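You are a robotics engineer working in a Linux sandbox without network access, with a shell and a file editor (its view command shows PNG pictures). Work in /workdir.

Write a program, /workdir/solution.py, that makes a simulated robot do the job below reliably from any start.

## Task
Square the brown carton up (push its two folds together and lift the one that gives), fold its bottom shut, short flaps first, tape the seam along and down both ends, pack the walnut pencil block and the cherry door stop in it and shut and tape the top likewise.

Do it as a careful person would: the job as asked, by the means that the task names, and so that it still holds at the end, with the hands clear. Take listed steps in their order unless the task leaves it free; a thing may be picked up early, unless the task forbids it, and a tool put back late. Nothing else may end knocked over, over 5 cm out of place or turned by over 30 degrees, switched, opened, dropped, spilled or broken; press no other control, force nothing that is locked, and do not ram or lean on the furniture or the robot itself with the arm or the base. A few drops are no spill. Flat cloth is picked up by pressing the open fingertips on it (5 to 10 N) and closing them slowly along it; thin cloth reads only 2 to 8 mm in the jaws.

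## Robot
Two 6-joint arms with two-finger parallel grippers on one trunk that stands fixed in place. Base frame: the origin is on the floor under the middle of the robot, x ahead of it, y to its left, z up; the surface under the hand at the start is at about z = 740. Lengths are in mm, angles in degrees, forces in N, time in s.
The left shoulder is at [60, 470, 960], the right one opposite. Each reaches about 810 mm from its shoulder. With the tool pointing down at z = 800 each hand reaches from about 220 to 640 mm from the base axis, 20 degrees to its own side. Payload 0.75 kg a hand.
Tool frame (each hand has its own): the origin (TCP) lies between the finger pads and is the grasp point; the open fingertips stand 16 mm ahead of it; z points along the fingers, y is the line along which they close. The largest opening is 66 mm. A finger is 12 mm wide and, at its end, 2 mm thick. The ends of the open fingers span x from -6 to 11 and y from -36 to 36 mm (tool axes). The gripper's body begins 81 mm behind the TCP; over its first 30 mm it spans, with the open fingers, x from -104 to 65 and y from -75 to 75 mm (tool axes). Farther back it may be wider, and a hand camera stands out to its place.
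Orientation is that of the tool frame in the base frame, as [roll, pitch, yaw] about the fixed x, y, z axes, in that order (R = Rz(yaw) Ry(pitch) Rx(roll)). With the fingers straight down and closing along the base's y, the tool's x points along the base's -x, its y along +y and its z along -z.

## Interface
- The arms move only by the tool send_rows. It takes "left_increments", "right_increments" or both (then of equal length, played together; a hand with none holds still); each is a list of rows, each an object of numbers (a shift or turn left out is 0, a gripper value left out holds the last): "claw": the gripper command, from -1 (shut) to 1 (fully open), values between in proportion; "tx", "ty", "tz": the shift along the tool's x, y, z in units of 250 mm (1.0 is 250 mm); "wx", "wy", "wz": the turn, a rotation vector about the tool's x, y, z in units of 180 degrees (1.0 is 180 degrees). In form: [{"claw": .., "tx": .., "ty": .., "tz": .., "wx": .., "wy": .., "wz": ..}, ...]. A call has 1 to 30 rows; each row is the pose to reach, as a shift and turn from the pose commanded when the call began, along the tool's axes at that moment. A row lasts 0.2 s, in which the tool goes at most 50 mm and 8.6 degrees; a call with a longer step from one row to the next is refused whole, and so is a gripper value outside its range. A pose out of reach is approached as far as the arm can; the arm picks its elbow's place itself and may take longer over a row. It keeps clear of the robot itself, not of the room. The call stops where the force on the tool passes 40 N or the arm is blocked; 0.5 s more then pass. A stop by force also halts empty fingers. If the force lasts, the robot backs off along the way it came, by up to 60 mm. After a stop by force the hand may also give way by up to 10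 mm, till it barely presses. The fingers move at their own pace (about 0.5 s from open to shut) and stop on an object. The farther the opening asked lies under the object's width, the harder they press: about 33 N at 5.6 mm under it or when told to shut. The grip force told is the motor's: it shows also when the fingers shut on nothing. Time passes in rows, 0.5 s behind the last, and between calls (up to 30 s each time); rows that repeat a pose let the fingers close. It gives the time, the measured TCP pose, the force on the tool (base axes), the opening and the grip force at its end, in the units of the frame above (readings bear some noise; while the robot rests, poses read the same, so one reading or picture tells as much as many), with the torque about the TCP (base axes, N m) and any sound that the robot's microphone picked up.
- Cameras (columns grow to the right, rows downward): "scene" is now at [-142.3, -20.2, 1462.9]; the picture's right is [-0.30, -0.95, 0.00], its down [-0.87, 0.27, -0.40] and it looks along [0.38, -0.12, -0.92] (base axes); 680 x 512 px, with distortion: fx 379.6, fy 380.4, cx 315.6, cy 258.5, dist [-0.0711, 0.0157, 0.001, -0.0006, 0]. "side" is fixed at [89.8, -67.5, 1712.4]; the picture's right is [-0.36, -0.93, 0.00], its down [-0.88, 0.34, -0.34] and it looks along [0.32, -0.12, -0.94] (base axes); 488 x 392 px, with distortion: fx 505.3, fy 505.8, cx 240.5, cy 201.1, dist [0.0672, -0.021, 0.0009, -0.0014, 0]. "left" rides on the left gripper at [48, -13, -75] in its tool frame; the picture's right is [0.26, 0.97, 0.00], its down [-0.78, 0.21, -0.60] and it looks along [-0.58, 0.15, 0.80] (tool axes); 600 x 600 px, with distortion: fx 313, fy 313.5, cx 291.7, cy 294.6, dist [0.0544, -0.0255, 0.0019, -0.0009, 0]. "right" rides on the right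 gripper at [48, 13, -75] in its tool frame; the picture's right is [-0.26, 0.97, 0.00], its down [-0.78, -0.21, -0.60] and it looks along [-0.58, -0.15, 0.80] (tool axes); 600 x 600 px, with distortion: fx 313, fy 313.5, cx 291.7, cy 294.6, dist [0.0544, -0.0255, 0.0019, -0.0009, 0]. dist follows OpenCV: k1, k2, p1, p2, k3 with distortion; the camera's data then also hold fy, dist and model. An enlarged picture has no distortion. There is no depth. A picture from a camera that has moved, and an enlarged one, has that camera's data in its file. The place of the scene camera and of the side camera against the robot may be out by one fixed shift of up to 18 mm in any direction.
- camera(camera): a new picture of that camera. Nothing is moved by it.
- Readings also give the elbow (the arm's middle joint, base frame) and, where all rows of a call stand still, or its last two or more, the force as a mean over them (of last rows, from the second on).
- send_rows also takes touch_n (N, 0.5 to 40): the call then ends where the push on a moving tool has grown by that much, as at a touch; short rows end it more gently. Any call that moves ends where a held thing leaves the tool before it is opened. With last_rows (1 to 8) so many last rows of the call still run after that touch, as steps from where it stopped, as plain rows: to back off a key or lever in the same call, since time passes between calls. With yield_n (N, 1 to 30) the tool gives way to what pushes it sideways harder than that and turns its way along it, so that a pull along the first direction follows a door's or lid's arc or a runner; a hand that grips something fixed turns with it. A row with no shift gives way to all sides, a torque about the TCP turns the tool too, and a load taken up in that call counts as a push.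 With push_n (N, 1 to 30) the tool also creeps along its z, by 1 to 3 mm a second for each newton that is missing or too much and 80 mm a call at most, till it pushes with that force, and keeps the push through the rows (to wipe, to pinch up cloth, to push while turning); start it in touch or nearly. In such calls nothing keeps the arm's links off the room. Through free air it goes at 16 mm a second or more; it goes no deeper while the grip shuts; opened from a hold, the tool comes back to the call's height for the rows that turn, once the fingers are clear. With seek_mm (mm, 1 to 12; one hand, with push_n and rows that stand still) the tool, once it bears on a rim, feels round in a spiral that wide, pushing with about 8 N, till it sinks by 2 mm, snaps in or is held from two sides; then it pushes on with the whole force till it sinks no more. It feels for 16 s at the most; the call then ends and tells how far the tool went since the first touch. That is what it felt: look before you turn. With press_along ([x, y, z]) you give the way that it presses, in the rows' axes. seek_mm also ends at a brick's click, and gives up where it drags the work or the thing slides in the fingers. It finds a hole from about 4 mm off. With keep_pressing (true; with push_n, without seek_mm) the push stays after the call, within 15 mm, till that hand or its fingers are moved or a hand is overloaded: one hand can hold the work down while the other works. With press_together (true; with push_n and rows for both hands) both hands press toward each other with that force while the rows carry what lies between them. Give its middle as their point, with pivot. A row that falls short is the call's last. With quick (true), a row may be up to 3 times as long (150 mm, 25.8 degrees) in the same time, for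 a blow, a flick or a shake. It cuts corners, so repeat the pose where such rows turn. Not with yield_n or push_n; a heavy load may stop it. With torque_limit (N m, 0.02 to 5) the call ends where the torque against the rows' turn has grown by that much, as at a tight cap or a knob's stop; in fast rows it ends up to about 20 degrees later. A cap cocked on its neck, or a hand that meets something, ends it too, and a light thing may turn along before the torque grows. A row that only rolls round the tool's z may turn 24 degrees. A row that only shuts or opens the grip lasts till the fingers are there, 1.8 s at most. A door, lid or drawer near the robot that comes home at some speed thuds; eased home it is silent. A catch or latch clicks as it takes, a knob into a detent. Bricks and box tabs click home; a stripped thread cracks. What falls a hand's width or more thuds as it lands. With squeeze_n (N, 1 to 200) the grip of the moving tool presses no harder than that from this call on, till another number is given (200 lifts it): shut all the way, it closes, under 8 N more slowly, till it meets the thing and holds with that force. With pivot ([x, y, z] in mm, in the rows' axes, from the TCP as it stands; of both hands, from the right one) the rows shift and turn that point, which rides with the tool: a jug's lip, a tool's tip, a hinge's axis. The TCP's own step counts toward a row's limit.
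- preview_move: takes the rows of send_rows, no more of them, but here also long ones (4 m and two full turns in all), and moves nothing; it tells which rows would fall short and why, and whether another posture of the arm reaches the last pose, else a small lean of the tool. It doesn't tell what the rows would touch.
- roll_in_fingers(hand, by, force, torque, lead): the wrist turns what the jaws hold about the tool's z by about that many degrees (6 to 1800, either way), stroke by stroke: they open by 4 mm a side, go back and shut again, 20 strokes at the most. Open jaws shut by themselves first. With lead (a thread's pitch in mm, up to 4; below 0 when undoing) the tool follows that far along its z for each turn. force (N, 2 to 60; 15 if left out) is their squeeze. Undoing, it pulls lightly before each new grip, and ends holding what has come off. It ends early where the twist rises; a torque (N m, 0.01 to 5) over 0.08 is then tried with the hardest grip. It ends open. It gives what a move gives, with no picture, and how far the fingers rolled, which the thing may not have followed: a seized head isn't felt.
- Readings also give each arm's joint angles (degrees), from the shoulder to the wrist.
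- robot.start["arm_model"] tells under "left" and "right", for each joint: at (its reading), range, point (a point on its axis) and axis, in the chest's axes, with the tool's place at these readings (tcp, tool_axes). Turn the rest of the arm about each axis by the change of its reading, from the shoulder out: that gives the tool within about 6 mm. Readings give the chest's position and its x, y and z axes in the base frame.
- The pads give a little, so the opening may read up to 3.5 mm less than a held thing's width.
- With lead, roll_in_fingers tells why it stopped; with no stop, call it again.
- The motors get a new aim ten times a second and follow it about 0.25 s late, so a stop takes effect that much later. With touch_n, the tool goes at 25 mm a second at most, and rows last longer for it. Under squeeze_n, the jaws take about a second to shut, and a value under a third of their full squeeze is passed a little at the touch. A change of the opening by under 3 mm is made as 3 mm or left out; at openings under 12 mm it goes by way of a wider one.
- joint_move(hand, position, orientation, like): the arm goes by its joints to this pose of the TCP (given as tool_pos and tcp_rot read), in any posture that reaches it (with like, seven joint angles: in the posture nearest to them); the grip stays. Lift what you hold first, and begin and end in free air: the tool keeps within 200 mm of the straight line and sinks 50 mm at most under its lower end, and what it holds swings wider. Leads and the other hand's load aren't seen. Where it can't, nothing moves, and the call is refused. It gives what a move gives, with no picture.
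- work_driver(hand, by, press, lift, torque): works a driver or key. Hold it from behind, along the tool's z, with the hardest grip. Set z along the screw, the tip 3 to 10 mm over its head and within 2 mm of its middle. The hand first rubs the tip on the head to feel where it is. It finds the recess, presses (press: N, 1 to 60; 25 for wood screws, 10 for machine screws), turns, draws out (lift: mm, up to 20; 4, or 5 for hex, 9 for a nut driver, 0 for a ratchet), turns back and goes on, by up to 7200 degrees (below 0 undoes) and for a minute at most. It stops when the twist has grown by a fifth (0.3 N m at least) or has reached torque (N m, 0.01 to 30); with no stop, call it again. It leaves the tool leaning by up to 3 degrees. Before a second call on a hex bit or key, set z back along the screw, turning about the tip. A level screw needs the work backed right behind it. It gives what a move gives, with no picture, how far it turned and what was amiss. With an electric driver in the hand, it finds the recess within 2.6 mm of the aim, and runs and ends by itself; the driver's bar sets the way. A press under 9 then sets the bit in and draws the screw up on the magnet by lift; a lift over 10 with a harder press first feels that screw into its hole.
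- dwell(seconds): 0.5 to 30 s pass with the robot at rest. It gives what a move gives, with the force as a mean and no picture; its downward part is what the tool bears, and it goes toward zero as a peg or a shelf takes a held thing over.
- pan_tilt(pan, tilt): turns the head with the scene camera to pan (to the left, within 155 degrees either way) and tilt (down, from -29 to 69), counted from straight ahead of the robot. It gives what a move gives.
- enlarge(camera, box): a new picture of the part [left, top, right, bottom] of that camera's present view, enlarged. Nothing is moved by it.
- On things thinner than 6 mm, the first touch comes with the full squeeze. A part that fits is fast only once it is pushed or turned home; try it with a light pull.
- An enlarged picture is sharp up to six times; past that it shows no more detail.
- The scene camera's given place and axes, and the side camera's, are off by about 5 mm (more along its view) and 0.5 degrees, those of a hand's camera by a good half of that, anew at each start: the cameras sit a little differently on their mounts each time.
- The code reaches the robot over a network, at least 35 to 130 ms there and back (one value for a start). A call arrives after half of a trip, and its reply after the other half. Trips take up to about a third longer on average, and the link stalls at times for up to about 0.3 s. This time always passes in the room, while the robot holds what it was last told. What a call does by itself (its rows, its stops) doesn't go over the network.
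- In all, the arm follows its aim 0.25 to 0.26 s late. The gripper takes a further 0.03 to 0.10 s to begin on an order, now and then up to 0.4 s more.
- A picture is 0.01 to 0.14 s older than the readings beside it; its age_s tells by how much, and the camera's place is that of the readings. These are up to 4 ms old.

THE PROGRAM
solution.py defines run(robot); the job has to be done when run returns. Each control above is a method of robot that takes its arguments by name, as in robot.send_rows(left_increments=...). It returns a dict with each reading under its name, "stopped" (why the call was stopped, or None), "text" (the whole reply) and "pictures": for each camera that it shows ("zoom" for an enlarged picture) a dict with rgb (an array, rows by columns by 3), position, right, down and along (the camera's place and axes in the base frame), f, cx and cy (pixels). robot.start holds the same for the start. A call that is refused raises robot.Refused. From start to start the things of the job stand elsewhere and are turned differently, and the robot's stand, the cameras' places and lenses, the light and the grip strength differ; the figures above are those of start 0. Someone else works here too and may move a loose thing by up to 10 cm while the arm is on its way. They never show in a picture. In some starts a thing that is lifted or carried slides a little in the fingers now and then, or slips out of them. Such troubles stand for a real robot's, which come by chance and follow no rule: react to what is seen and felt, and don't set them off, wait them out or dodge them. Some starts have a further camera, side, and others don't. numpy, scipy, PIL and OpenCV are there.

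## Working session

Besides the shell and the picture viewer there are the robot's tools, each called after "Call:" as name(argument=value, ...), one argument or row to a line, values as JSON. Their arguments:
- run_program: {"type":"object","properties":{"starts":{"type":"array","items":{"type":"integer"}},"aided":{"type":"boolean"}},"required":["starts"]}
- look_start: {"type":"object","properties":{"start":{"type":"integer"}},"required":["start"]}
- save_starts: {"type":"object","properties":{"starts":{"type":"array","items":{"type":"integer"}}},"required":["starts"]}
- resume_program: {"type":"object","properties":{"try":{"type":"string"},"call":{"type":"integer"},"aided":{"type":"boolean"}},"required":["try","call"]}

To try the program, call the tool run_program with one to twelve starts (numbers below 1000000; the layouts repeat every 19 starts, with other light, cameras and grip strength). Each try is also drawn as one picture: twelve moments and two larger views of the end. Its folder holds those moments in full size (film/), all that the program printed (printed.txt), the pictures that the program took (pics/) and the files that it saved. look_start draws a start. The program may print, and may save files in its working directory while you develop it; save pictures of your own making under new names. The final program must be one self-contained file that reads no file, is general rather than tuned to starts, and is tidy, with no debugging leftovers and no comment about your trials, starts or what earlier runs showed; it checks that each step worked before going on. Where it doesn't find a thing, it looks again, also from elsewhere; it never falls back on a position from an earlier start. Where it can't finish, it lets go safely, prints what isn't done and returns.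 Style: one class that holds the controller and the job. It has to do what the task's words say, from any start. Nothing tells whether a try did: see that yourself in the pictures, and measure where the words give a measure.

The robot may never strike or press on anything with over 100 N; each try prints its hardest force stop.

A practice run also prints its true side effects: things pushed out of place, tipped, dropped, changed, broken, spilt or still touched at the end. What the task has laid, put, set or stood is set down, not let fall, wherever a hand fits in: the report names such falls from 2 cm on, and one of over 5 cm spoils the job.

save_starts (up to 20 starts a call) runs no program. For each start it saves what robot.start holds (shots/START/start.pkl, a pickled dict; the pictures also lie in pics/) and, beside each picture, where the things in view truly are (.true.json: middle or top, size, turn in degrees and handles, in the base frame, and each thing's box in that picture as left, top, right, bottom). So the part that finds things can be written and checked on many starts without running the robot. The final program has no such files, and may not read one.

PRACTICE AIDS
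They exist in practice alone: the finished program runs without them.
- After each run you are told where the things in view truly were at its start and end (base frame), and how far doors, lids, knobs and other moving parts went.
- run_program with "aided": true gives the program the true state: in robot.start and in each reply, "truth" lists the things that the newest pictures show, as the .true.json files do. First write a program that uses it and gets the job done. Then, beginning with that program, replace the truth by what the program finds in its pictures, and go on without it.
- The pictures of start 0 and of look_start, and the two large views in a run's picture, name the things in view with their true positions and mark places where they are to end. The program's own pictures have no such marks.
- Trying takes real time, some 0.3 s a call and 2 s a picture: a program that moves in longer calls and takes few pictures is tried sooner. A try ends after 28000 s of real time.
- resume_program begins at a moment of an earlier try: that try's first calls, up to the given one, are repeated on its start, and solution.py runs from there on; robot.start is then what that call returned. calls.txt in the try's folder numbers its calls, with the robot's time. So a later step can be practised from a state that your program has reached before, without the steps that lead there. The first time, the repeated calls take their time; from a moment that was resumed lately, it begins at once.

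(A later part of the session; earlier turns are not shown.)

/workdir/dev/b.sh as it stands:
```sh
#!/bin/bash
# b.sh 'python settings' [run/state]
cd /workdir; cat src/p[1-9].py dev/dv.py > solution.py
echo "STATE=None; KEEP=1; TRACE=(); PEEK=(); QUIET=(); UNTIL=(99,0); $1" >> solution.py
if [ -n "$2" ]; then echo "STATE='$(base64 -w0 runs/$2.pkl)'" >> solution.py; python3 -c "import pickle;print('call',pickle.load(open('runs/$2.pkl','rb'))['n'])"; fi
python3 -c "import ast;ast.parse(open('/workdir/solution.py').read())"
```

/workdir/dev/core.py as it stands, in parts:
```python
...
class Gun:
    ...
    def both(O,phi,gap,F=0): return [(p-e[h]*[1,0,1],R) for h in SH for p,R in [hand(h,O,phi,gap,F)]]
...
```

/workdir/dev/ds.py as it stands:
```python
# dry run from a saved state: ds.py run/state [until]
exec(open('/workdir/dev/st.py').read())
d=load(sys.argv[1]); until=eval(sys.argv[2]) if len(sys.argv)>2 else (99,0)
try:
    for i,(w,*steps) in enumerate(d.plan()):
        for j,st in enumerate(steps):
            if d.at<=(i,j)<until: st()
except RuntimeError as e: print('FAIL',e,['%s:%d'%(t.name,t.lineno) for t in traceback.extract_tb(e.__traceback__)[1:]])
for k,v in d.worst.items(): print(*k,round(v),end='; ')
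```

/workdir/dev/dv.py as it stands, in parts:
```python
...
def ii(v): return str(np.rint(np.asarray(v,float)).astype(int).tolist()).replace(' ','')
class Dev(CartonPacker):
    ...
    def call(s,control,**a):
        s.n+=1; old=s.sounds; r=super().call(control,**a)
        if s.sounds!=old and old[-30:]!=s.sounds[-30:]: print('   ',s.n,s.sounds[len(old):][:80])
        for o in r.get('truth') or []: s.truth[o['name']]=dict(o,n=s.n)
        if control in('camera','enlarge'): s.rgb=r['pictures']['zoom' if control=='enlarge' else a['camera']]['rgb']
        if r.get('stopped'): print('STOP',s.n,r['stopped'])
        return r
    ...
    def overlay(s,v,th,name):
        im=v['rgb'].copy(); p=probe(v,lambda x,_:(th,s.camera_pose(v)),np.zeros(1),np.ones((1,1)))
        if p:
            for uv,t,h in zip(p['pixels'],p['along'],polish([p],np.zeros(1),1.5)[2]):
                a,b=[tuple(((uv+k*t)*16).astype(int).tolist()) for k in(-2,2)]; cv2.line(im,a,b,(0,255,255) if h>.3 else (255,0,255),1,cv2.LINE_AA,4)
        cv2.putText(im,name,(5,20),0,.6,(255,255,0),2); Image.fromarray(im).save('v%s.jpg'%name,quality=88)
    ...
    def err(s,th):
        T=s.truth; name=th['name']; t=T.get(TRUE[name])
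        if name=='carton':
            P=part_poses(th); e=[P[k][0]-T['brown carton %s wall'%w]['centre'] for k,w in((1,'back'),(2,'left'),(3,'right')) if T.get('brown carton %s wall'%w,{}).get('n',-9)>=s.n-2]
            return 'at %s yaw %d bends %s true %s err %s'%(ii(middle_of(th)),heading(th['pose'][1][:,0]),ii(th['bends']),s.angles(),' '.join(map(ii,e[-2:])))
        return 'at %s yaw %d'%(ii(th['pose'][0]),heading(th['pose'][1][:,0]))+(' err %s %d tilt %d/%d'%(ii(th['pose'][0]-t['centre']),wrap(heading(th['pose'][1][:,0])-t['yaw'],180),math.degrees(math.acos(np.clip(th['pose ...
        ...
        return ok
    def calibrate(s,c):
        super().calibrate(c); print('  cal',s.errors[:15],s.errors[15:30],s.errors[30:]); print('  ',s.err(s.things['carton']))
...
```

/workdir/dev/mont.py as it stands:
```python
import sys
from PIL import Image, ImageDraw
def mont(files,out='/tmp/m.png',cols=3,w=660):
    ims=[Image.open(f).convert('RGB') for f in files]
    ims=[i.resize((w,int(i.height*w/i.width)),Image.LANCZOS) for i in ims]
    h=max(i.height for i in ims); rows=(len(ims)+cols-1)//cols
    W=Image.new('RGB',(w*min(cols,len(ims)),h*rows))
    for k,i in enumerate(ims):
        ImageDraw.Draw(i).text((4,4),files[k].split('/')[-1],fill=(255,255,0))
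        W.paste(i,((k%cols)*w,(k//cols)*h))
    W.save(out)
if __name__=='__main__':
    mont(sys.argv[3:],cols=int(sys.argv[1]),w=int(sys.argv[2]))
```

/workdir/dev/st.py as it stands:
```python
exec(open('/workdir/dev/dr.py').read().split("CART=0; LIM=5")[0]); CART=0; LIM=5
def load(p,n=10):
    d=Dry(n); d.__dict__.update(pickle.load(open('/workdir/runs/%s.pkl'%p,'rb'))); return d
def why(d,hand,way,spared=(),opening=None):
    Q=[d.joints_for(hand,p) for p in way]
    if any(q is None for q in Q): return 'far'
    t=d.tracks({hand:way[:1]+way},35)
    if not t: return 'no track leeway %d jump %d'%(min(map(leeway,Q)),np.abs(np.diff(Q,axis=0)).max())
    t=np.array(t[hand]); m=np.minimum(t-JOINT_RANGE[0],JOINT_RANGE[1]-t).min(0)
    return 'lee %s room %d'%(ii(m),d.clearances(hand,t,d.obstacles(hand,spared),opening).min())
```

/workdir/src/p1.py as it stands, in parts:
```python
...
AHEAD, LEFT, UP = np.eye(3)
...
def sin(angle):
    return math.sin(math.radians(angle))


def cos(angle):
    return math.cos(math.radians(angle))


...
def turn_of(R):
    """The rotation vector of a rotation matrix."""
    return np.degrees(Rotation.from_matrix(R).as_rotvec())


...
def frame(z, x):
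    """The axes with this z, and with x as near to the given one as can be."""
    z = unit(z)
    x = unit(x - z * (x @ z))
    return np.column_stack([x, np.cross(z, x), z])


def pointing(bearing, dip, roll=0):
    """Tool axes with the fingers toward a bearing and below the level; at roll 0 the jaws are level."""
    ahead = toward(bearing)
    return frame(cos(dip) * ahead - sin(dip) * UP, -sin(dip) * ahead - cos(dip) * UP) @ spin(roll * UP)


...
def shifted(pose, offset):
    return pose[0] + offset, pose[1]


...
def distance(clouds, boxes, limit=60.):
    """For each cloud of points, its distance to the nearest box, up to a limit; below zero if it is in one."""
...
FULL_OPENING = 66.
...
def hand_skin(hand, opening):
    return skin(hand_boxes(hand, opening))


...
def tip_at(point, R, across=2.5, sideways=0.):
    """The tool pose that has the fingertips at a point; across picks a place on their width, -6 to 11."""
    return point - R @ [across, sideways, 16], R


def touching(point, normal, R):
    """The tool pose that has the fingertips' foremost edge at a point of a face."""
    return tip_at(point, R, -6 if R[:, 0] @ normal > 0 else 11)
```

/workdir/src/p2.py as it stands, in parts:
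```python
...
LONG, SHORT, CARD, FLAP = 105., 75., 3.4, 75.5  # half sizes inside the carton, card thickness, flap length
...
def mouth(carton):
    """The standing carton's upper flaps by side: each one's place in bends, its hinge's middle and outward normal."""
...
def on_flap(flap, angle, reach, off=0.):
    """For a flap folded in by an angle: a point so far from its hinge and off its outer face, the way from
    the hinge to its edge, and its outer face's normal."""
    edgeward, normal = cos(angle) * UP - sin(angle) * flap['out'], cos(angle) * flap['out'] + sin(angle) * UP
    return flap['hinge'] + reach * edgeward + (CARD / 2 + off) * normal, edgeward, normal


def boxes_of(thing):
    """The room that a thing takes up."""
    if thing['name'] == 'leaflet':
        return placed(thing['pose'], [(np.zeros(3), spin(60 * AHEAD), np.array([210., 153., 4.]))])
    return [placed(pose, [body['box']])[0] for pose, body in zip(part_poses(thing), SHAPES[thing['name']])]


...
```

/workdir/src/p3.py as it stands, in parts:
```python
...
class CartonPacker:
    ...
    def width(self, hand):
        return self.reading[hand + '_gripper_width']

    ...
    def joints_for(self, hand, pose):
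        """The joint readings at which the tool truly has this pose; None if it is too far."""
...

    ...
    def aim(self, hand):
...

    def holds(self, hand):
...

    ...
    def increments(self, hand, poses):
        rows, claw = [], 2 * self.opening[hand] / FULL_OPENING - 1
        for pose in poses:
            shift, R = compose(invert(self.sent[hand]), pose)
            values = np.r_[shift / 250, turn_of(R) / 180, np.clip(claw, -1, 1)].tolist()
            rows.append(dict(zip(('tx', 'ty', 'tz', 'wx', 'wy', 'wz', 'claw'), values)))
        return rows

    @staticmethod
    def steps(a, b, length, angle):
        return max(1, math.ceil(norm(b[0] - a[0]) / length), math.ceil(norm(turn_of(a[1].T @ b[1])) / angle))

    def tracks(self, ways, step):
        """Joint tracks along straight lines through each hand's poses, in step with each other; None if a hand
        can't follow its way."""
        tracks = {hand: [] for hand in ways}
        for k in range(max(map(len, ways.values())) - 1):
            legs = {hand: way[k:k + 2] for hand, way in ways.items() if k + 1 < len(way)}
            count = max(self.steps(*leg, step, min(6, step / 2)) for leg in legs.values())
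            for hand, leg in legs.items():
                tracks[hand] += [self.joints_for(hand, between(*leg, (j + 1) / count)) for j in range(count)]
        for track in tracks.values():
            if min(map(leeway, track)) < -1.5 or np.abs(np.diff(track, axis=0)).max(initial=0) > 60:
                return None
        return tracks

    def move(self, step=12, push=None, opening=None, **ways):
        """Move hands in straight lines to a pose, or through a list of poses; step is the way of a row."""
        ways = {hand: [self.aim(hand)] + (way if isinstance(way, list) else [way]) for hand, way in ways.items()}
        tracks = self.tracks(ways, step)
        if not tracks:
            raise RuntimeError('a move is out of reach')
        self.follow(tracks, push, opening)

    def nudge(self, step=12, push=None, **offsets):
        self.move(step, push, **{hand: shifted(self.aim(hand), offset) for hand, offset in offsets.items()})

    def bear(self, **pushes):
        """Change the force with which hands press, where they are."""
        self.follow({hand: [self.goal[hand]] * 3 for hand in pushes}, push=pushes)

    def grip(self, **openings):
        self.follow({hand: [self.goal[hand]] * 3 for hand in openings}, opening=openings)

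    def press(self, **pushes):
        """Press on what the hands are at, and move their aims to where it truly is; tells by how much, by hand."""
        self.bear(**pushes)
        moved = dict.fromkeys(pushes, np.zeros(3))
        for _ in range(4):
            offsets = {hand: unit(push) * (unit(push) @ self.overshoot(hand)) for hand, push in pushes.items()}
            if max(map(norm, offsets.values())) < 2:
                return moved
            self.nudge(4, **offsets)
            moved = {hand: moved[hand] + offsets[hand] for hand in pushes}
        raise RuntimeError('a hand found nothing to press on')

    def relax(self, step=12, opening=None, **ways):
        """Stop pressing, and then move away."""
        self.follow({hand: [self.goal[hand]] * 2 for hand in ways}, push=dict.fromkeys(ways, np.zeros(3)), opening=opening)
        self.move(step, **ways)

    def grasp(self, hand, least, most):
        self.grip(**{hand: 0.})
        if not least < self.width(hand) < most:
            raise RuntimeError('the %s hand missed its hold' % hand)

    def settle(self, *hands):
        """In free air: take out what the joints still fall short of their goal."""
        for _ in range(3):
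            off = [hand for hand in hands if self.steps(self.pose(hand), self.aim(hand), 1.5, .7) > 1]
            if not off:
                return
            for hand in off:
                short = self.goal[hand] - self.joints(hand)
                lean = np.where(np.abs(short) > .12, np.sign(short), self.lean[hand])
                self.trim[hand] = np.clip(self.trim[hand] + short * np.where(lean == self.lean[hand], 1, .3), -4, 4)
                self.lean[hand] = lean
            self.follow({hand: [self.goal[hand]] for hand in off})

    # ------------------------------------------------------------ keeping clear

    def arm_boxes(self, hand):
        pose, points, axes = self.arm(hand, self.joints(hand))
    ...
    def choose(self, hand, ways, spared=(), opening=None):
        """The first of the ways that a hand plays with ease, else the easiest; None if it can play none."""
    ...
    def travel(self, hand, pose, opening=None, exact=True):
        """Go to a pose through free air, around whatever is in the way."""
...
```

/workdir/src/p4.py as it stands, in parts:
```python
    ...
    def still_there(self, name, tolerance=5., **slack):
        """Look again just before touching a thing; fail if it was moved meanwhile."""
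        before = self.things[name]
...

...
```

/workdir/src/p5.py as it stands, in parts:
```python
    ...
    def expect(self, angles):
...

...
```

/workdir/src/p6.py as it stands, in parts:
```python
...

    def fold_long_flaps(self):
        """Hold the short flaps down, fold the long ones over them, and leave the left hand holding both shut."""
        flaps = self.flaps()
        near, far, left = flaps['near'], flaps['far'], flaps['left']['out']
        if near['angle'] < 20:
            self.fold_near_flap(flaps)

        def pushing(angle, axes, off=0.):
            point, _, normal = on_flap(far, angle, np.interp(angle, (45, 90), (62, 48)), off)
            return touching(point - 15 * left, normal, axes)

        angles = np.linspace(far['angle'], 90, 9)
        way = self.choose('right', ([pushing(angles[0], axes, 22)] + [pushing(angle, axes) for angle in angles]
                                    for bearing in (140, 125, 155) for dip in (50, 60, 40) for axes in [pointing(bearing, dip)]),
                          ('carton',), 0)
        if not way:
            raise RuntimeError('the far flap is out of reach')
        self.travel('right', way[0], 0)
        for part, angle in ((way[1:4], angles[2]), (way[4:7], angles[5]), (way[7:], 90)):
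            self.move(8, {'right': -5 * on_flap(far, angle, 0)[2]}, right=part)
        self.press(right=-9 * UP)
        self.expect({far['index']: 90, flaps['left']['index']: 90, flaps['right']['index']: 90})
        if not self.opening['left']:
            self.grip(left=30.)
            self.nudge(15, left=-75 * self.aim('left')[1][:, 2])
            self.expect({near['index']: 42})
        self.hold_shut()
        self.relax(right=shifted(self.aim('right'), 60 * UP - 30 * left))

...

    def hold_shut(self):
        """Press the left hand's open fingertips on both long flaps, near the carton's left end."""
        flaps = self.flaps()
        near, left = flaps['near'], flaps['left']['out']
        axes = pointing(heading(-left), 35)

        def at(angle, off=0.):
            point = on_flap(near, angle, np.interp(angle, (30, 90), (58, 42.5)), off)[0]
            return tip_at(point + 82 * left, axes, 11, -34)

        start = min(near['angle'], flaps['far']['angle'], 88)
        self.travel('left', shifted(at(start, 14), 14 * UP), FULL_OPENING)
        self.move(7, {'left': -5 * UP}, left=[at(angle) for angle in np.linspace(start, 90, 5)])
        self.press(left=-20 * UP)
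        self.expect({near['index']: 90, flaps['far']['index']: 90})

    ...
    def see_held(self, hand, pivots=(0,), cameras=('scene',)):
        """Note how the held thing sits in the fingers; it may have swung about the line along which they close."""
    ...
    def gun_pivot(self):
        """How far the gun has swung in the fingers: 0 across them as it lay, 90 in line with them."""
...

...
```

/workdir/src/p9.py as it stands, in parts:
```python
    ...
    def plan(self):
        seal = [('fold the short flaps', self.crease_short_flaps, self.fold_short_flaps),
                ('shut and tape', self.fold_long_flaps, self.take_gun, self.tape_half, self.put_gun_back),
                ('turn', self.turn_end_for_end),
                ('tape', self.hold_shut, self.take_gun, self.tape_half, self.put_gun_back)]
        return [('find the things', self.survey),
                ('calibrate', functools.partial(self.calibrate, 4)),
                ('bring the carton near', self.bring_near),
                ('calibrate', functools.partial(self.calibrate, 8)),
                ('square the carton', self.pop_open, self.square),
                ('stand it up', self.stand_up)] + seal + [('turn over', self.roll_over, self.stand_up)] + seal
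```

```bash
cd /workdir; python3 - <<'E'
s=open('src/p6.py').read()
a=s.index("    def fold_long_flaps(self):"); b=s.index("    def hold_shut(self):")
s=s[:a]+'''    @staticmethod
    def pinching(flap, end, angle, back=0.):
        """The pose in which a hand pinches a long flap from one end. Unlike a push, a pinch doesn't shove the light carton."""
        point, edgeward, _ = on_flap(flap, angle, 38, -CARD / 2)
        axes = frame(-cos(30) * end - sin(30) * edgeward, -edgeward)
        return tip_at(point + 72 * end - back * axes[:, 2], axes)

    def fold_near_flap(self):
        """With the right hand on the short flaps, the left folds the near long flap over them."""
        flaps = self.flaps()
        if flaps['near']['angle'] > 30:
            return
        at = functools.partial(self.pinching, flaps['near'], flaps['left']['out'])
        hold = tip_at((flaps['left']['hinge'] + flaps['right']['hinge']) / 2 + 25 * flaps['far']['out'], frame(-UP, flaps['near']['out']))
        self.travel('right', shifted(hold, 60 * UP), FULL_OPENING)
        self.travel('left', at(flaps['near']['angle'], 70), 46)
        self.still_there('carton', flaps=10.)
        self.move(8, {'right': -4 * UP}, right=shifted(hold, -5 * UP))
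        self.move(12, left=at(flaps['near']['angle']))
        self.grasp('left', .8, 8)
        self.move(8, left=[at(angle) for angle in np.linspace(flaps['near']['angle'], 76, 7)[1:]])
        self.relax(20, right=shifted(hold, 110 * UP + 8 * flaps['far']['out']))
        self.move(8, left=at(64))
        self.expect({flaps['near']['index']: 60, flaps['left']['index']: 88, flaps['right']['index']: 88})

    def fold_far_flap(self):
        flaps = self.flaps()
        if flaps['far']['angle'] > 30:
            return
        at = functools.partial(self.pinching, flaps['far'], flaps['right']['out'])
        self.travel('right', at(flaps['far']['angle'], 70), 46)
        self.move(12, right=at(flaps['far']['angle']))
        self.grasp('right', .8, 8)
        self.move(8, right=[at(angle) for angle in np.linspace(flaps['far']['angle'], 76, 7)[1:]])
        self.call('dwell', seconds=2)
        self.move(8, right=[at(60), at(46)])
        self.grip(right=30.)
        self.expect({flaps['far']['index']: 42})
        self.move(15, right=at(46, 75))

    def shut_long_flaps(self):
        """Press the far flap down with the right hand, and let the left take over both."""
        if not self.opening['left'] and self.width('left') > .8:
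            self.grip(left=30.)
            self.nudge(15, left=-75 * self.aim('left')[1][:, 2])
        flaps = self.flaps()
        far, left = flaps['far'], flaps['left']['out']
        if min(far['angle'], flaps['near']['angle']) < 25:
            raise RuntimeError('the long flaps spring open')
        if far['angle'] < 72:
            def at(angle, axes, off=0.):
                point, _, normal = on_flap(far, angle, np.interp(angle, (45, 90), (60, 48)), off)
                return touching(point - 15 * left, normal, axes)

            way = self.choose('right', ([at(far['angle'], axes, 20)] + [at(angle, axes) for angle in np.linspace(far['angle'], 90, 5)]
                                        for bearing in (110, 90, 70) for dip in (55, 65) for axes in [pointing(bearing, dip)]), ('carton',), 0)
            if not way:
                raise RuntimeError('the far flap is out of reach')
            self.travel('right', way[0], 0)
            self.move(7, {'right': -8 * UP}, right=way[1:])
            self.press(right=-12 * UP)
            self.expect({far['index']: 90})
        self.hold_shut()
        if self.push['right'].any():
            self.relax(right=shifted(self.aim('right'), 60 * UP - 30 * left))

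'''+s[b:]
open('src/p6.py','w').write(s)
s=open('src/p9.py').read()
s=s.replace("('shut and tape', self.fold_long_flaps, self.take_gun","('shut and tape', self.fold_near_flap, self.fold_far_flap, self.shut_long_flaps, self.take_gun")
s=s.replace("('tape', self.hold_shut,","('tape', self.shut_long_flaps,")
open('src/p9.py','w').write(s)
s=open('dev/dv.py').read()
s=s.replace('''    def calibrate(s,c):''','''    def see_held(s,hand,*a,**k):
        try: super().see_held(hand,*a,**k)
        finally:
            th=s.things[s.holds(hand)]; print('  %d held %.2f'%(s.n,s.last[2]),s.err(th),'in tool',ii(s.held[hand][1][0]),ii(turn_of(s.held[hand][1][1])),'pivot %d'%s.gun_pivot() if s.holds('right')=='tape gun' else '')
            for v in s.last[0]: s.overlay(v,th,'%04d%s'%(s.n,v['camera'][0]))
    def calibrate(s,c):''')
open('dev/dv.py','w').write(s)
E
python3 dev/ds.py 066_start10/s_7_0; dev/b.sh "TRACE=('fold_far_flap','shut_long_flaps','tape_half','put_gun_back'); PEEK=('fold_far_flap','shut_long_flaps','hold_shut','tape_half','put_gun_back'); UNTIL=(8,0)" 066_start10/s_7_0
```

```text
FAIL a move is out of reach ['fold_far_flap:1404', 'move:728']
call 300
```

```bash
cd /workdir; cat > dev/r3.py <<'E'
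exec(open('/workdir/dev/st.py').read())
d=load('066_start10/s_7_0'); flaps=mouth(d.things['carton'])
def pinching(flap,end,angle,back,lean,sg):
    point, edgeward, _ = on_flap(flap, angle, 38, -CARD / 2)
    axes = frame(-cos(lean) * end - sin(lean) * edgeward, -sg*edgeward)
    return tip_at(point + 72 * end - back * axes[:, 2], axes)
for hand,side in(('right','far'),('left','near')):
 for sg in(1,-1):
  for lean in(10,20,30,45,60,75):
    at=lambda a,b=0:pinching(flaps[side],flaps[hand]['out'],a,b,lean,sg)
    way=[at(-2,70)]+[at(a) for a in np.linspace(-2,76,7)]+[at(46),at(46,75)]
    print(hand,sg,lean,why(d,hand,way,('carton','arm'),46),*[ii(d.joints_for(hand,way[k])) for k in(1,4,7) if d.joints_for(hand,way[k]) is not None])
E
python3 dev/r3.py
```

```text
right 1 10 no track leeway -4 jump 342 [3,25,109,91,80,-131] [5,21,121,100,78,-179] [5,26,128,110,82,130]
right 1 20 no track leeway -1 jump 339 [5,21,107,82,74,-122] [7,14,125,101,66,-176] [9,21,135,121,76,125]
right 1 30 no track leeway -2 jump 334 [7,18,104,71,69,-112] [11,8,127,100,53,-171] [14,17,140,136,70,119]
right 1 45 no track leeway 0 jump 342 [12,16,98,52,66,-94] [18,1,128,91,33,-157] [24,12,145,162,63,108]
right 1 60 no track leeway 3 jump 339 [17,17,90,33,69,-77] [27,-2,125,43,17,-104] [37,10,146,-166,58,93]
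right 1 75 lee [126,50,37,42,18,100] room 60 [23,20,81,17,78,-63] [36,0,119,-23,28,-34] [49,12,141,-133,59,75]
right -1 10 lee [167,44,51,66,38,125] room 60 [3,26,110,91,81,48] [4,22,121,100,78,0] [5,26,127,109,82,-50]
right -1 20 lee [167,48,44,54,44,116] room 60 [5,22,108,82,74,57] [7,15,125,101,66,3] [8,22,134,121,76,-55]
right -1 30 lee [162,52,38,40,48,106] room 60 [7,18,105,71,69,67] [10,9,127,100,53,8] [13,18,140,135,71,-60]
right -1 45 lee [152,54,33,14,28,88] room 60 [11,16,99,52,66,85] [17,2,128,92,33,22] [23,13,145,161,63,-71]
right -1 60 no track leeway 5 jump 337 [17,17,91,33,69,102] [26,-2,126,46,17,73] [36,10,146,-167,58,-86]
right -1 75 no track leeway -1 jump 344 [23,20,81,17,77,116] [35,0,120,-22,27,145] [48,11,141,-135,59,-104]
left 1 10 lee [125,25,60,61,47,33] room 60 [50,30,100,114,51,-140] [45,37,91,106,60,-95] [43,45,84,107,68,-59]
left 1 20 lee [124,20,49,77,38,50] room 60 [51,27,97,98,42,-124] [45,38,83,89,60,-81] [42,50,73,95,74,-49]
left 1 30 lee [123,14,34,88,34,73] room 60 [52,25,92,75,38,-102] [45,40,73,74,65,-67] [41,56,58,87,82,-39]
left 1 45 far [55,27,81,40,43,-67] [45,47,52,57,78,-49]
left 1 60 far [59,32,65,18,60,-46]
left 1 75 far [62,45,38,6,85,-36]
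left -1 10 lee [125,25,61,60,48,55] room 60 [50,30,101,115,52,39] [46,37,92,106,60,84] [43,45,85,108,68,120]
left -1 20 lee [124,21,50,76,38,45] room 60 [51,27,98,99,42,54] [45,37,84,90,60,98] [42,49,74,96,74,130]
left -1 30 lee [123,15,36,88,34,35] room 60 [52,25,93,77,38,77] [45,39,75,75,64,112] [41,55,60,87,82,140]
left -1 45 no track leeway -6 jump 30 [55,26,82,41,43,112] [45,46,55,57,77,130] [41,75,18,80,98,163]
left -1 60 far [58,32,66,18,60,133]
left -1 75 far [62,43,41,6,84,143]
```

```bash
cd /workdir; cat > dev/r3.py <<'E'
exec(open('/workdir/dev/st.py').read())
d=load('066_start10/s_7_0'); d.expect({3:90,4:90}); flaps=mouth(d.things['carton']); B=boxes_of(d.things['carton'])
def pinching(flap,end,angle,back,lean,sg,r):
    point, edgeward, _ = on_flap(flap, angle, r, -CARD / 2)
    axes = frame(-cos(lean) * end - sin(lean) * edgeward, -sg*edgeward)
    return tip_at(point + 72 * end - back * axes[:, 2], axes)
for hand,side,sg,leans in(('right','far',-1,(0,10,15,20)),('left','near',1,(30,))):
  for lean in leans:
   for r in(38,48):
    at=lambda a,b=0:pinching(flaps[side],flaps[hand]['out'],a,b,lean,sg,r)
    way=[at(-2,70),at(-2)]+[at(a) for a in (30,50,60,70,76)]+[at(46),at(46,75)]
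    rooms=[]
    for (p,R),w in zip(way,[46,46]+[3]*5+[30,30]):
          P=hand_skin(hand,w)@R.T+p; rr=[(distance([P],[b])[0],k) for k,b in enumerate(B) if k not in(4,5)]; rooms.append('%d@%d'%min(rr))
    print(hand,lean,r,why(d,hand,way,('carton','arm'),46),*rooms)
E
python3 dev/r3.py
```

```text
right 0 38 lee [167,39,59,75,31,130] room 39 42@3 14@7 7@3 0@7 0@3 -1@3 -1@7 0@3 39@3
right 0 48 lee [167,40,57,75,31,129] room 49 49@7 23@7 11@3 5@7 0@7 -1@3 -1@3 -1@7 40@3
right 10 38 lee [167,44,51,66,38,125] room 60 52@7 22@7 10@7 1@7 0@7 0@3 -1@7 0@3 42@3
right 10 48 lee [167,45,49,65,38,124] room 60 60@0 32@7 19@7 8@7 2@7 0@7 -1@7 1@7 45@3
right 15 38 lee [168,46,48,60,41,121] room 60 57@7 25@7 12@7 3@7 -1@7 -1@7 -1@7 0@7 44@3
right 15 48 lee [168,47,45,60,41,120] room 60 60@0 35@7 21@7 9@7 3@7 0@7 0@7 2@7 47@3
right 20 38 lee [167,48,44,54,44,116] room 60 60@0 26@7 14@7 4@7 0@7 -1@7 -1@7 0@7 45@3
right 20 48 lee [167,49,42,54,43,115] room 60 60@0 36@7 23@7 11@7 4@7 -1@7 0@7 4@7 49@3
left 30 38 lee [123,14,34,88,34,73] room 60 60@0 31@6 22@6 11@6 5@6 -1@6 -1@6 4@6 47@2
left 30 48 lee [123,12,30,89,34,75] room 60 60@0 41@6 30@6 18@6 10@6 1@6 0@6 11@6 52@6
```

```bash
cd /workdir; python3 - <<'E'
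s=open('src/p6.py').read()
s=s.replace('''    def pinching(flap, end, angle, back=0.):
        """The pose in which a hand pinches a long flap from one end. Unlike a push, a pinch doesn't shove the light carton."""
        point, edgeward, _ = on_flap(flap, angle, 38, -CARD / 2)
        axes = frame(-cos(30) * end - sin(30) * edgeward, -edgeward)
''','''    def pinching(flap, end, angle, back=0.):
        """The pose in which a hand pinches a long flap from its own end. Unlike a push, a pinch doesn't shove the light carton."""
        point, edgeward, _ = on_flap(flap, angle, 44, -CARD / 2)
        lean = 28 if end[1] > 0 else 20
        axes = frame(-cos(lean) * end - sin(lean) * edgeward, -np.sign(end[1]) * edgeward)
''')
s=s.replace("np.linspace(flaps['far']['angle'], 76, 7)","np.linspace(flaps['far']['angle'], 72, 7)")
open('src/p6.py','w').write(s)
E
python3 dev/ds.py 066_start10/s_7_0; dev/b.sh "TRACE=('fold_far_flap','shut_long_flaps','tape_half','put_gun_back'); PEEK=('fold_far_flap','shut_long_flaps','hold_shut','tape_half','put_gun_back'); UNTIL=(8,0)" 066_start10/s_7_0
```

```text
put_gun_back:8 r joint 2; roll_over:27 l things 2; roll_over:29 l things 2; swivel:29 l joint 4; swivel:29 l pitch 4; swivel:31 l things 7; swivel:26 r joint 4; swivel:27 r joint 5; call 300
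```

Call:
resume_program(
  try="066_start10",
  call=300,
  aided=true,
)

```text
start 10: the program ran to its end; ended at 707 s after 77 calls; force stops 0; side effects: order back bottom is still touched; order front bottom is still touched; order gun is still touched; picture: runs/068_start10/film.png
truly, at the start (base frame, mm): brown carton middle [396.0, -148.0, 742.0], turned -96.0 degrees; walnut pencil block middle [483.0, 112.0, 759.0], turned 60.0 degrees; brown carton inside top [351.0, -143.0, 818.0], turned -96.0 degrees; cherry door stop middle [347.0, 109.0, 757.0], turned 14.0 degrees; brown carton back wall middle [381.0, -297.0, 751.0], turned to 178.0 degrees (shut 90.0, open 0.0); brown carton left wall middle [399.0, -118.0, 748.0], turned to 2.0 degrees (shut 90.0, open 0.0); brown carton left bottom flap middle [314.0, -109.0, 748.0], turned to 0.0 degrees (shut 90.0, open 0.0); brown carton back bottom flap middle [293.0, -288.0, 751.0], turned to 0.0 degrees (shut 90.0, open 0.0); brown carton front bottom flap middle [307.0, -139.0, 742.0], turned to 0.0 degrees (shut 90.0, open 0.0); brown carton back top flap middle [469.0, -306.0, 751.0], turned to 0.0 degrees (shut 90.0, open 0.0); brown carton left top flap middle [483.0, -126.0, 748.0], turned to 0.0 degrees (shut 90.0, open 0.0); brown carton front top flap middle [484.0, -156.0, 742.0], turned to 0.0 degrees (shut 90.0, open 0.0); carton leaflet middle [714.0, -190.0, 873.0], turned -99.0 degrees; red tape gun middle [428.0, -499.0, 769.0], turned -1.0 degrees; blue buffing cloth middle [601.0, 355.0, 758.0], its own corners [[492.0, 326.0, 741.0], [600.0, 352.0, 741.0], [721.0, 422.0, 741.0], [624.0, 291.0, 741.0]], 26% lying open
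truly, at the end (base frame, mm): brown carton middle [317.0, -77.0, 866.0], turned -116.0 degrees; walnut pencil block middle [483.0, 112.0, 759.0], turned 60.0 degrees; brown carton inside top [386.0, -111.0, 911.0], turned -116.0 degrees; cherry door stop middle [347.0, 109.0, 757.0], turned 14.0 degrees; brown carton left bottom flap middle [416.0, -49.0, 913.0], turned to 90.0 degrees (shut 90.0, open 0.0); brown carton left wall middle [433.0, -15.0, 866.0], turned to 89.8 degrees (shut 90.0, open 0.0); brown carton front bottom flap middle [351.0, -94.0, 917.0], turned to 90.3 degrees (shut 90.0, open 0.0); brown carton back bottom flap middle [420.0, -128.0, 917.0], turned to 90.3 degrees (shut 90.0, open 0.0); red tape gun middle [393.0, -503.0, 955.0], turned -2.0 degrees; brown carton back wall middle [455.0, -145.0, 866.0], turned to 90.2 degrees (shut 90.0, open 0.0); brown carton left top flap middle [433.0, -15.0, 781.0], turned to -0.0 degrees (shut 90.0, open 0.0); brown carton right bottom flap middle [356.0, -172.0, 913.0], turned to 90.0 degrees (shut 90.0, open 0.0); brown carton front top flap middle [316.0, -77.0, 778.0], turned to -0.4 degrees (shut 90.0, open 0.0); brown carton back top flap middle [453.0, -144.0, 778.0], turned to 3.3 degrees (shut 90.0, open 0.0); brown carton right wall middle [339.0, -207.0, 866.0], turned to 89.8 degrees (shut 90.0, open 0.0); brown carton right top flap middle [339.0, -207.0, 782.0], turned to -0.0 degrees (shut 90.0, open 0.0)
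truly, parts that move: brown carton back wall turns from 90 (shut) to 0 (open) degrees: 178 at the start, 90.2 to 178 on the way, 90.2 at the end; brown carton left wall turns from 90 (shut) to 0 (open) degrees: 2 at the start, 2 to 89.8 on the way, 89.8 at the end; brown carton left bottom flap turns from 90 (shut) to 0 (open) degrees: 0 at the start, 0 to 98.2 on the way, 90 at the end; brown carton back bottom flap turns from 90 (shut) to 0 (open) degrees: 0 at the start, -1.4 to 90.3 on the way, 90.3 at the end; brown carton front bottom flap turns from 90 (shut) to 0 (open) degrees: 0 at the start, -2 to 90.3 on the way, 90.3 at the end; brown carton back top flap turns from 90 (shut) to 0 (open) degrees: 0 at the start, -0.1 to 4.5 on the way, 3.3 at the end; brown carton left top flap turns from 90 (shut) to 0 (open) degrees: 0 at the start, 0 to 0 on the way, -0 at the end; brown carton front top flap turns from 90 (shut) to 0 (open) degrees: 0 at the start, -1.5 to 2 on the way, -0.4 at the end
9,-227,932] o[1,1,2] F[1,0,5] w2 [90,60,69,88,88,1,1,0,0]
    330 fold_far_flap:10 R[438,-228,946] o[0,0,0] F[1,0,-1] w2 [90,60,46,88,88,1,0,0,0]
    332 fold_far_flap:11 R[439,-228,945] o[0,0,0] F[0,0,-2] w29 [90,60,37,88,88,1,0,0,0]
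    334 fold_far_flap:13 R[413,-296,961] o[0,1,-2] F[3,0,-2] w29 [90,60,37,88,88,1,0,0,0]
== 7_2 shut_long_flaps call 334 t 645 cpu 8
    336 shut_long_flaps:3 L[367,-76,943] o[-1,-1,6] F[-1,0,0] w29 [90,44,37,87,86,1,0,0,0]
    338 shut_long_flaps:4 L[406,-12,954] o[2,-1,2] F[6,-4,-2] w29 [90,38,37,86,86,1,1,0,0]
  339 see carton 0.16 FAIL at [398,-139,866] yaw -91 bends [89,31,47,89,86,3,1,1,0] true [90,38,37,86,86,1,1,0,0] err [-27,-10,0] [41,-22,0]
  341 see carton 0.80 at [397,-123,867] yaw -109 bends [89,48,40,84,84,2,1,0,0] true [90,38,37,86,86,1,1,0,0] err [7,0,1] [7,1,1]
    345 shut_long_flaps:19 R[412,-141,924] o[-4,-2,-2] F[-2,-2,13] w0 [90,38,90,90,90,0,3,0,0]
    347 shut_long_flaps:20 R[413,-141,923] o[-3,-2,-2] F[-2,-2,18] w0 [90,38,90,90,90,-1,4,0,0]
    349 shut_long_flaps:20 R[413,-141,923] o[-3,-2,0] F[-1,-2,20] w0 [90,38,90,90,90,-1,4,0,0]
  350 see carton 0.77 at [392,-111,867] yaw -115 bends [90,45,93,90,84,1,1,1,0] true [90,38,90,90,90,-1,4,0,0] err [6,1,1] [7,0,0]
    355 hold_shut:12 L[427,-43,934] o[1,0,5] F[2,-1,6] w65 [90,79,90,90,90,-2,4,0,0]
    357 hold_shut:13 L[427,-38,925] o[1,4,-3] F[2,-2,19] w65 [90,90,90,90,90,-2,4,0,0]
    359 hold_shut:13 L[427,-38,925] o[1,5,-1] F[-1,-1,23] w65 [90,90,90,90,90,-2,4,0,0]
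    361 shut_long_flaps:24 R[414,-141,924] o[-1,-2,0] F[-6,-4,8] w0 [90,90,90,90,90,-2,4,0,0]
    363 shut_long_flaps:24 R[405,-168,981] o[0,-1,-2] F[1,1,-2] w0 [90,90,90,90,90,0,3,0,0]
== 7_3 take_gun call 363 t 684 cpu 14
  364 see tape gun 0.62 at [440,-500,766] yaw 0
  369 see tape gun 0.61 at [441,-499,766] yaw 0 err [13,0,-3] 0 tilt 0/0
  373 held 0.38 at [399,-503,968] yaw -1 err [10,1,12] 3 tilt 77/78 in tool [-26,19,80] [0,-103,1] pivot 76
  375 held 0.36 at [402,-501,967] yaw -2 err [9,2,12] 0 tilt 75/76 in tool [-11,19,86] [1,-92,0] pivot 87
== 7_4 tape_half call 375 t 704 cpu 15
  376 see carton 0.83 at [392,-110,868] yaw -115 bends [90,6,87,90,90,1,1,1,0] true [90,90,90,90,90,0,3,0,0] err [6,1,2] [7,1,2]
Traceback (most recent call last):
  File "solution.py", line 1644, in go
    try: step()
         ~~~~^^
  File "solution.py", line 1523, in tape_half
    raise RuntimeError('the long flaps are not shut')
RuntimeError: the long flaps are not shut

[90,90,90,90,90,0,3,0,0]
```

```bash
cd /workdir; R=runs/068_start10; head -14 $R/printed.txt | cut -c1-190; python3 dev/mont.py 3 640 $R/p0330.jpg $R/p0334.jpg $R/v0341s.jpg $R/v0376s.jpg $R/v0373r.jpg $R/v0375r.jpg
```

```text
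== 7_0 fold_near_flap call 300 t 574 cpu 0
  301 see carton 0.80 at [398,-150,866] yaw -91 bends [87,-3,-2,81,81,3,1,0,0] true [87,-2,-1,83,83,2,1,0,0] err [7,1,0] [8,1,0]
  310 see carton 0.79 at [398,-150,866] yaw -91 bends [87,-2,-3,81,81,3,1,0,0] true [87,-2,-1,83,83,2,1,0,0] err [7,1,0] [9,1,0]
== 7_1 fold_far_flap call 317 t 613 cpu 5
  318 see carton 0.78 at [398,-150,866] yaw -93 bends [88,30,-2,87,87,3,1,1,0] true [88,62,-1,89,87,2,0,0,0] err [7,1,0] [8,1,0]
    323 fold_far_flap:6 R[469,-229,958] o[0,0,0] F[-3,-1,1] w45 [88,60,-1,89,87,2,0,0,0]
    325 fold_far_flap:7 R[471,-230,957] o[2,-1,-1] F[-2,0,0] w2 [89,60,-1,88,87,2,0,0,0]
    327 fold_far_flap:8 R[429,-227,932] o[1,1,2] F[1,0,5] w2 [90,60,69,88,88,1,1,0,0]
    330 fold_far_flap:10 R[438,-228,946] o[0,0,0] F[1,0,-1] w2 [90,60,46,88,88,1,0,0,0]
    332 fold_far_flap:11 R[439,-228,945] o[0,0,0] F[0,0,-2] w29 [90,60,37,88,88,1,0,0,0]
    334 fold_far_flap:13 R[413,-296,961] o[0,1,-2] F[3,0,-2] w29 [90,60,37,88,88,1,0,0,0]
== 7_2 shut_long_flaps call 334 t 645 cpu 8
    336 shut_long_flaps:3 L[367,-76,943] o[-1,-1,6] F[-1,0,0] w29 [90,44,37,87,86,1,0,0,0]
    338 shut_long_flaps:4 L[406,-12,954] o[2,-1,2] F[6,-4,-2] w29 [90,38,37,86,86,1,1,0,0]
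```

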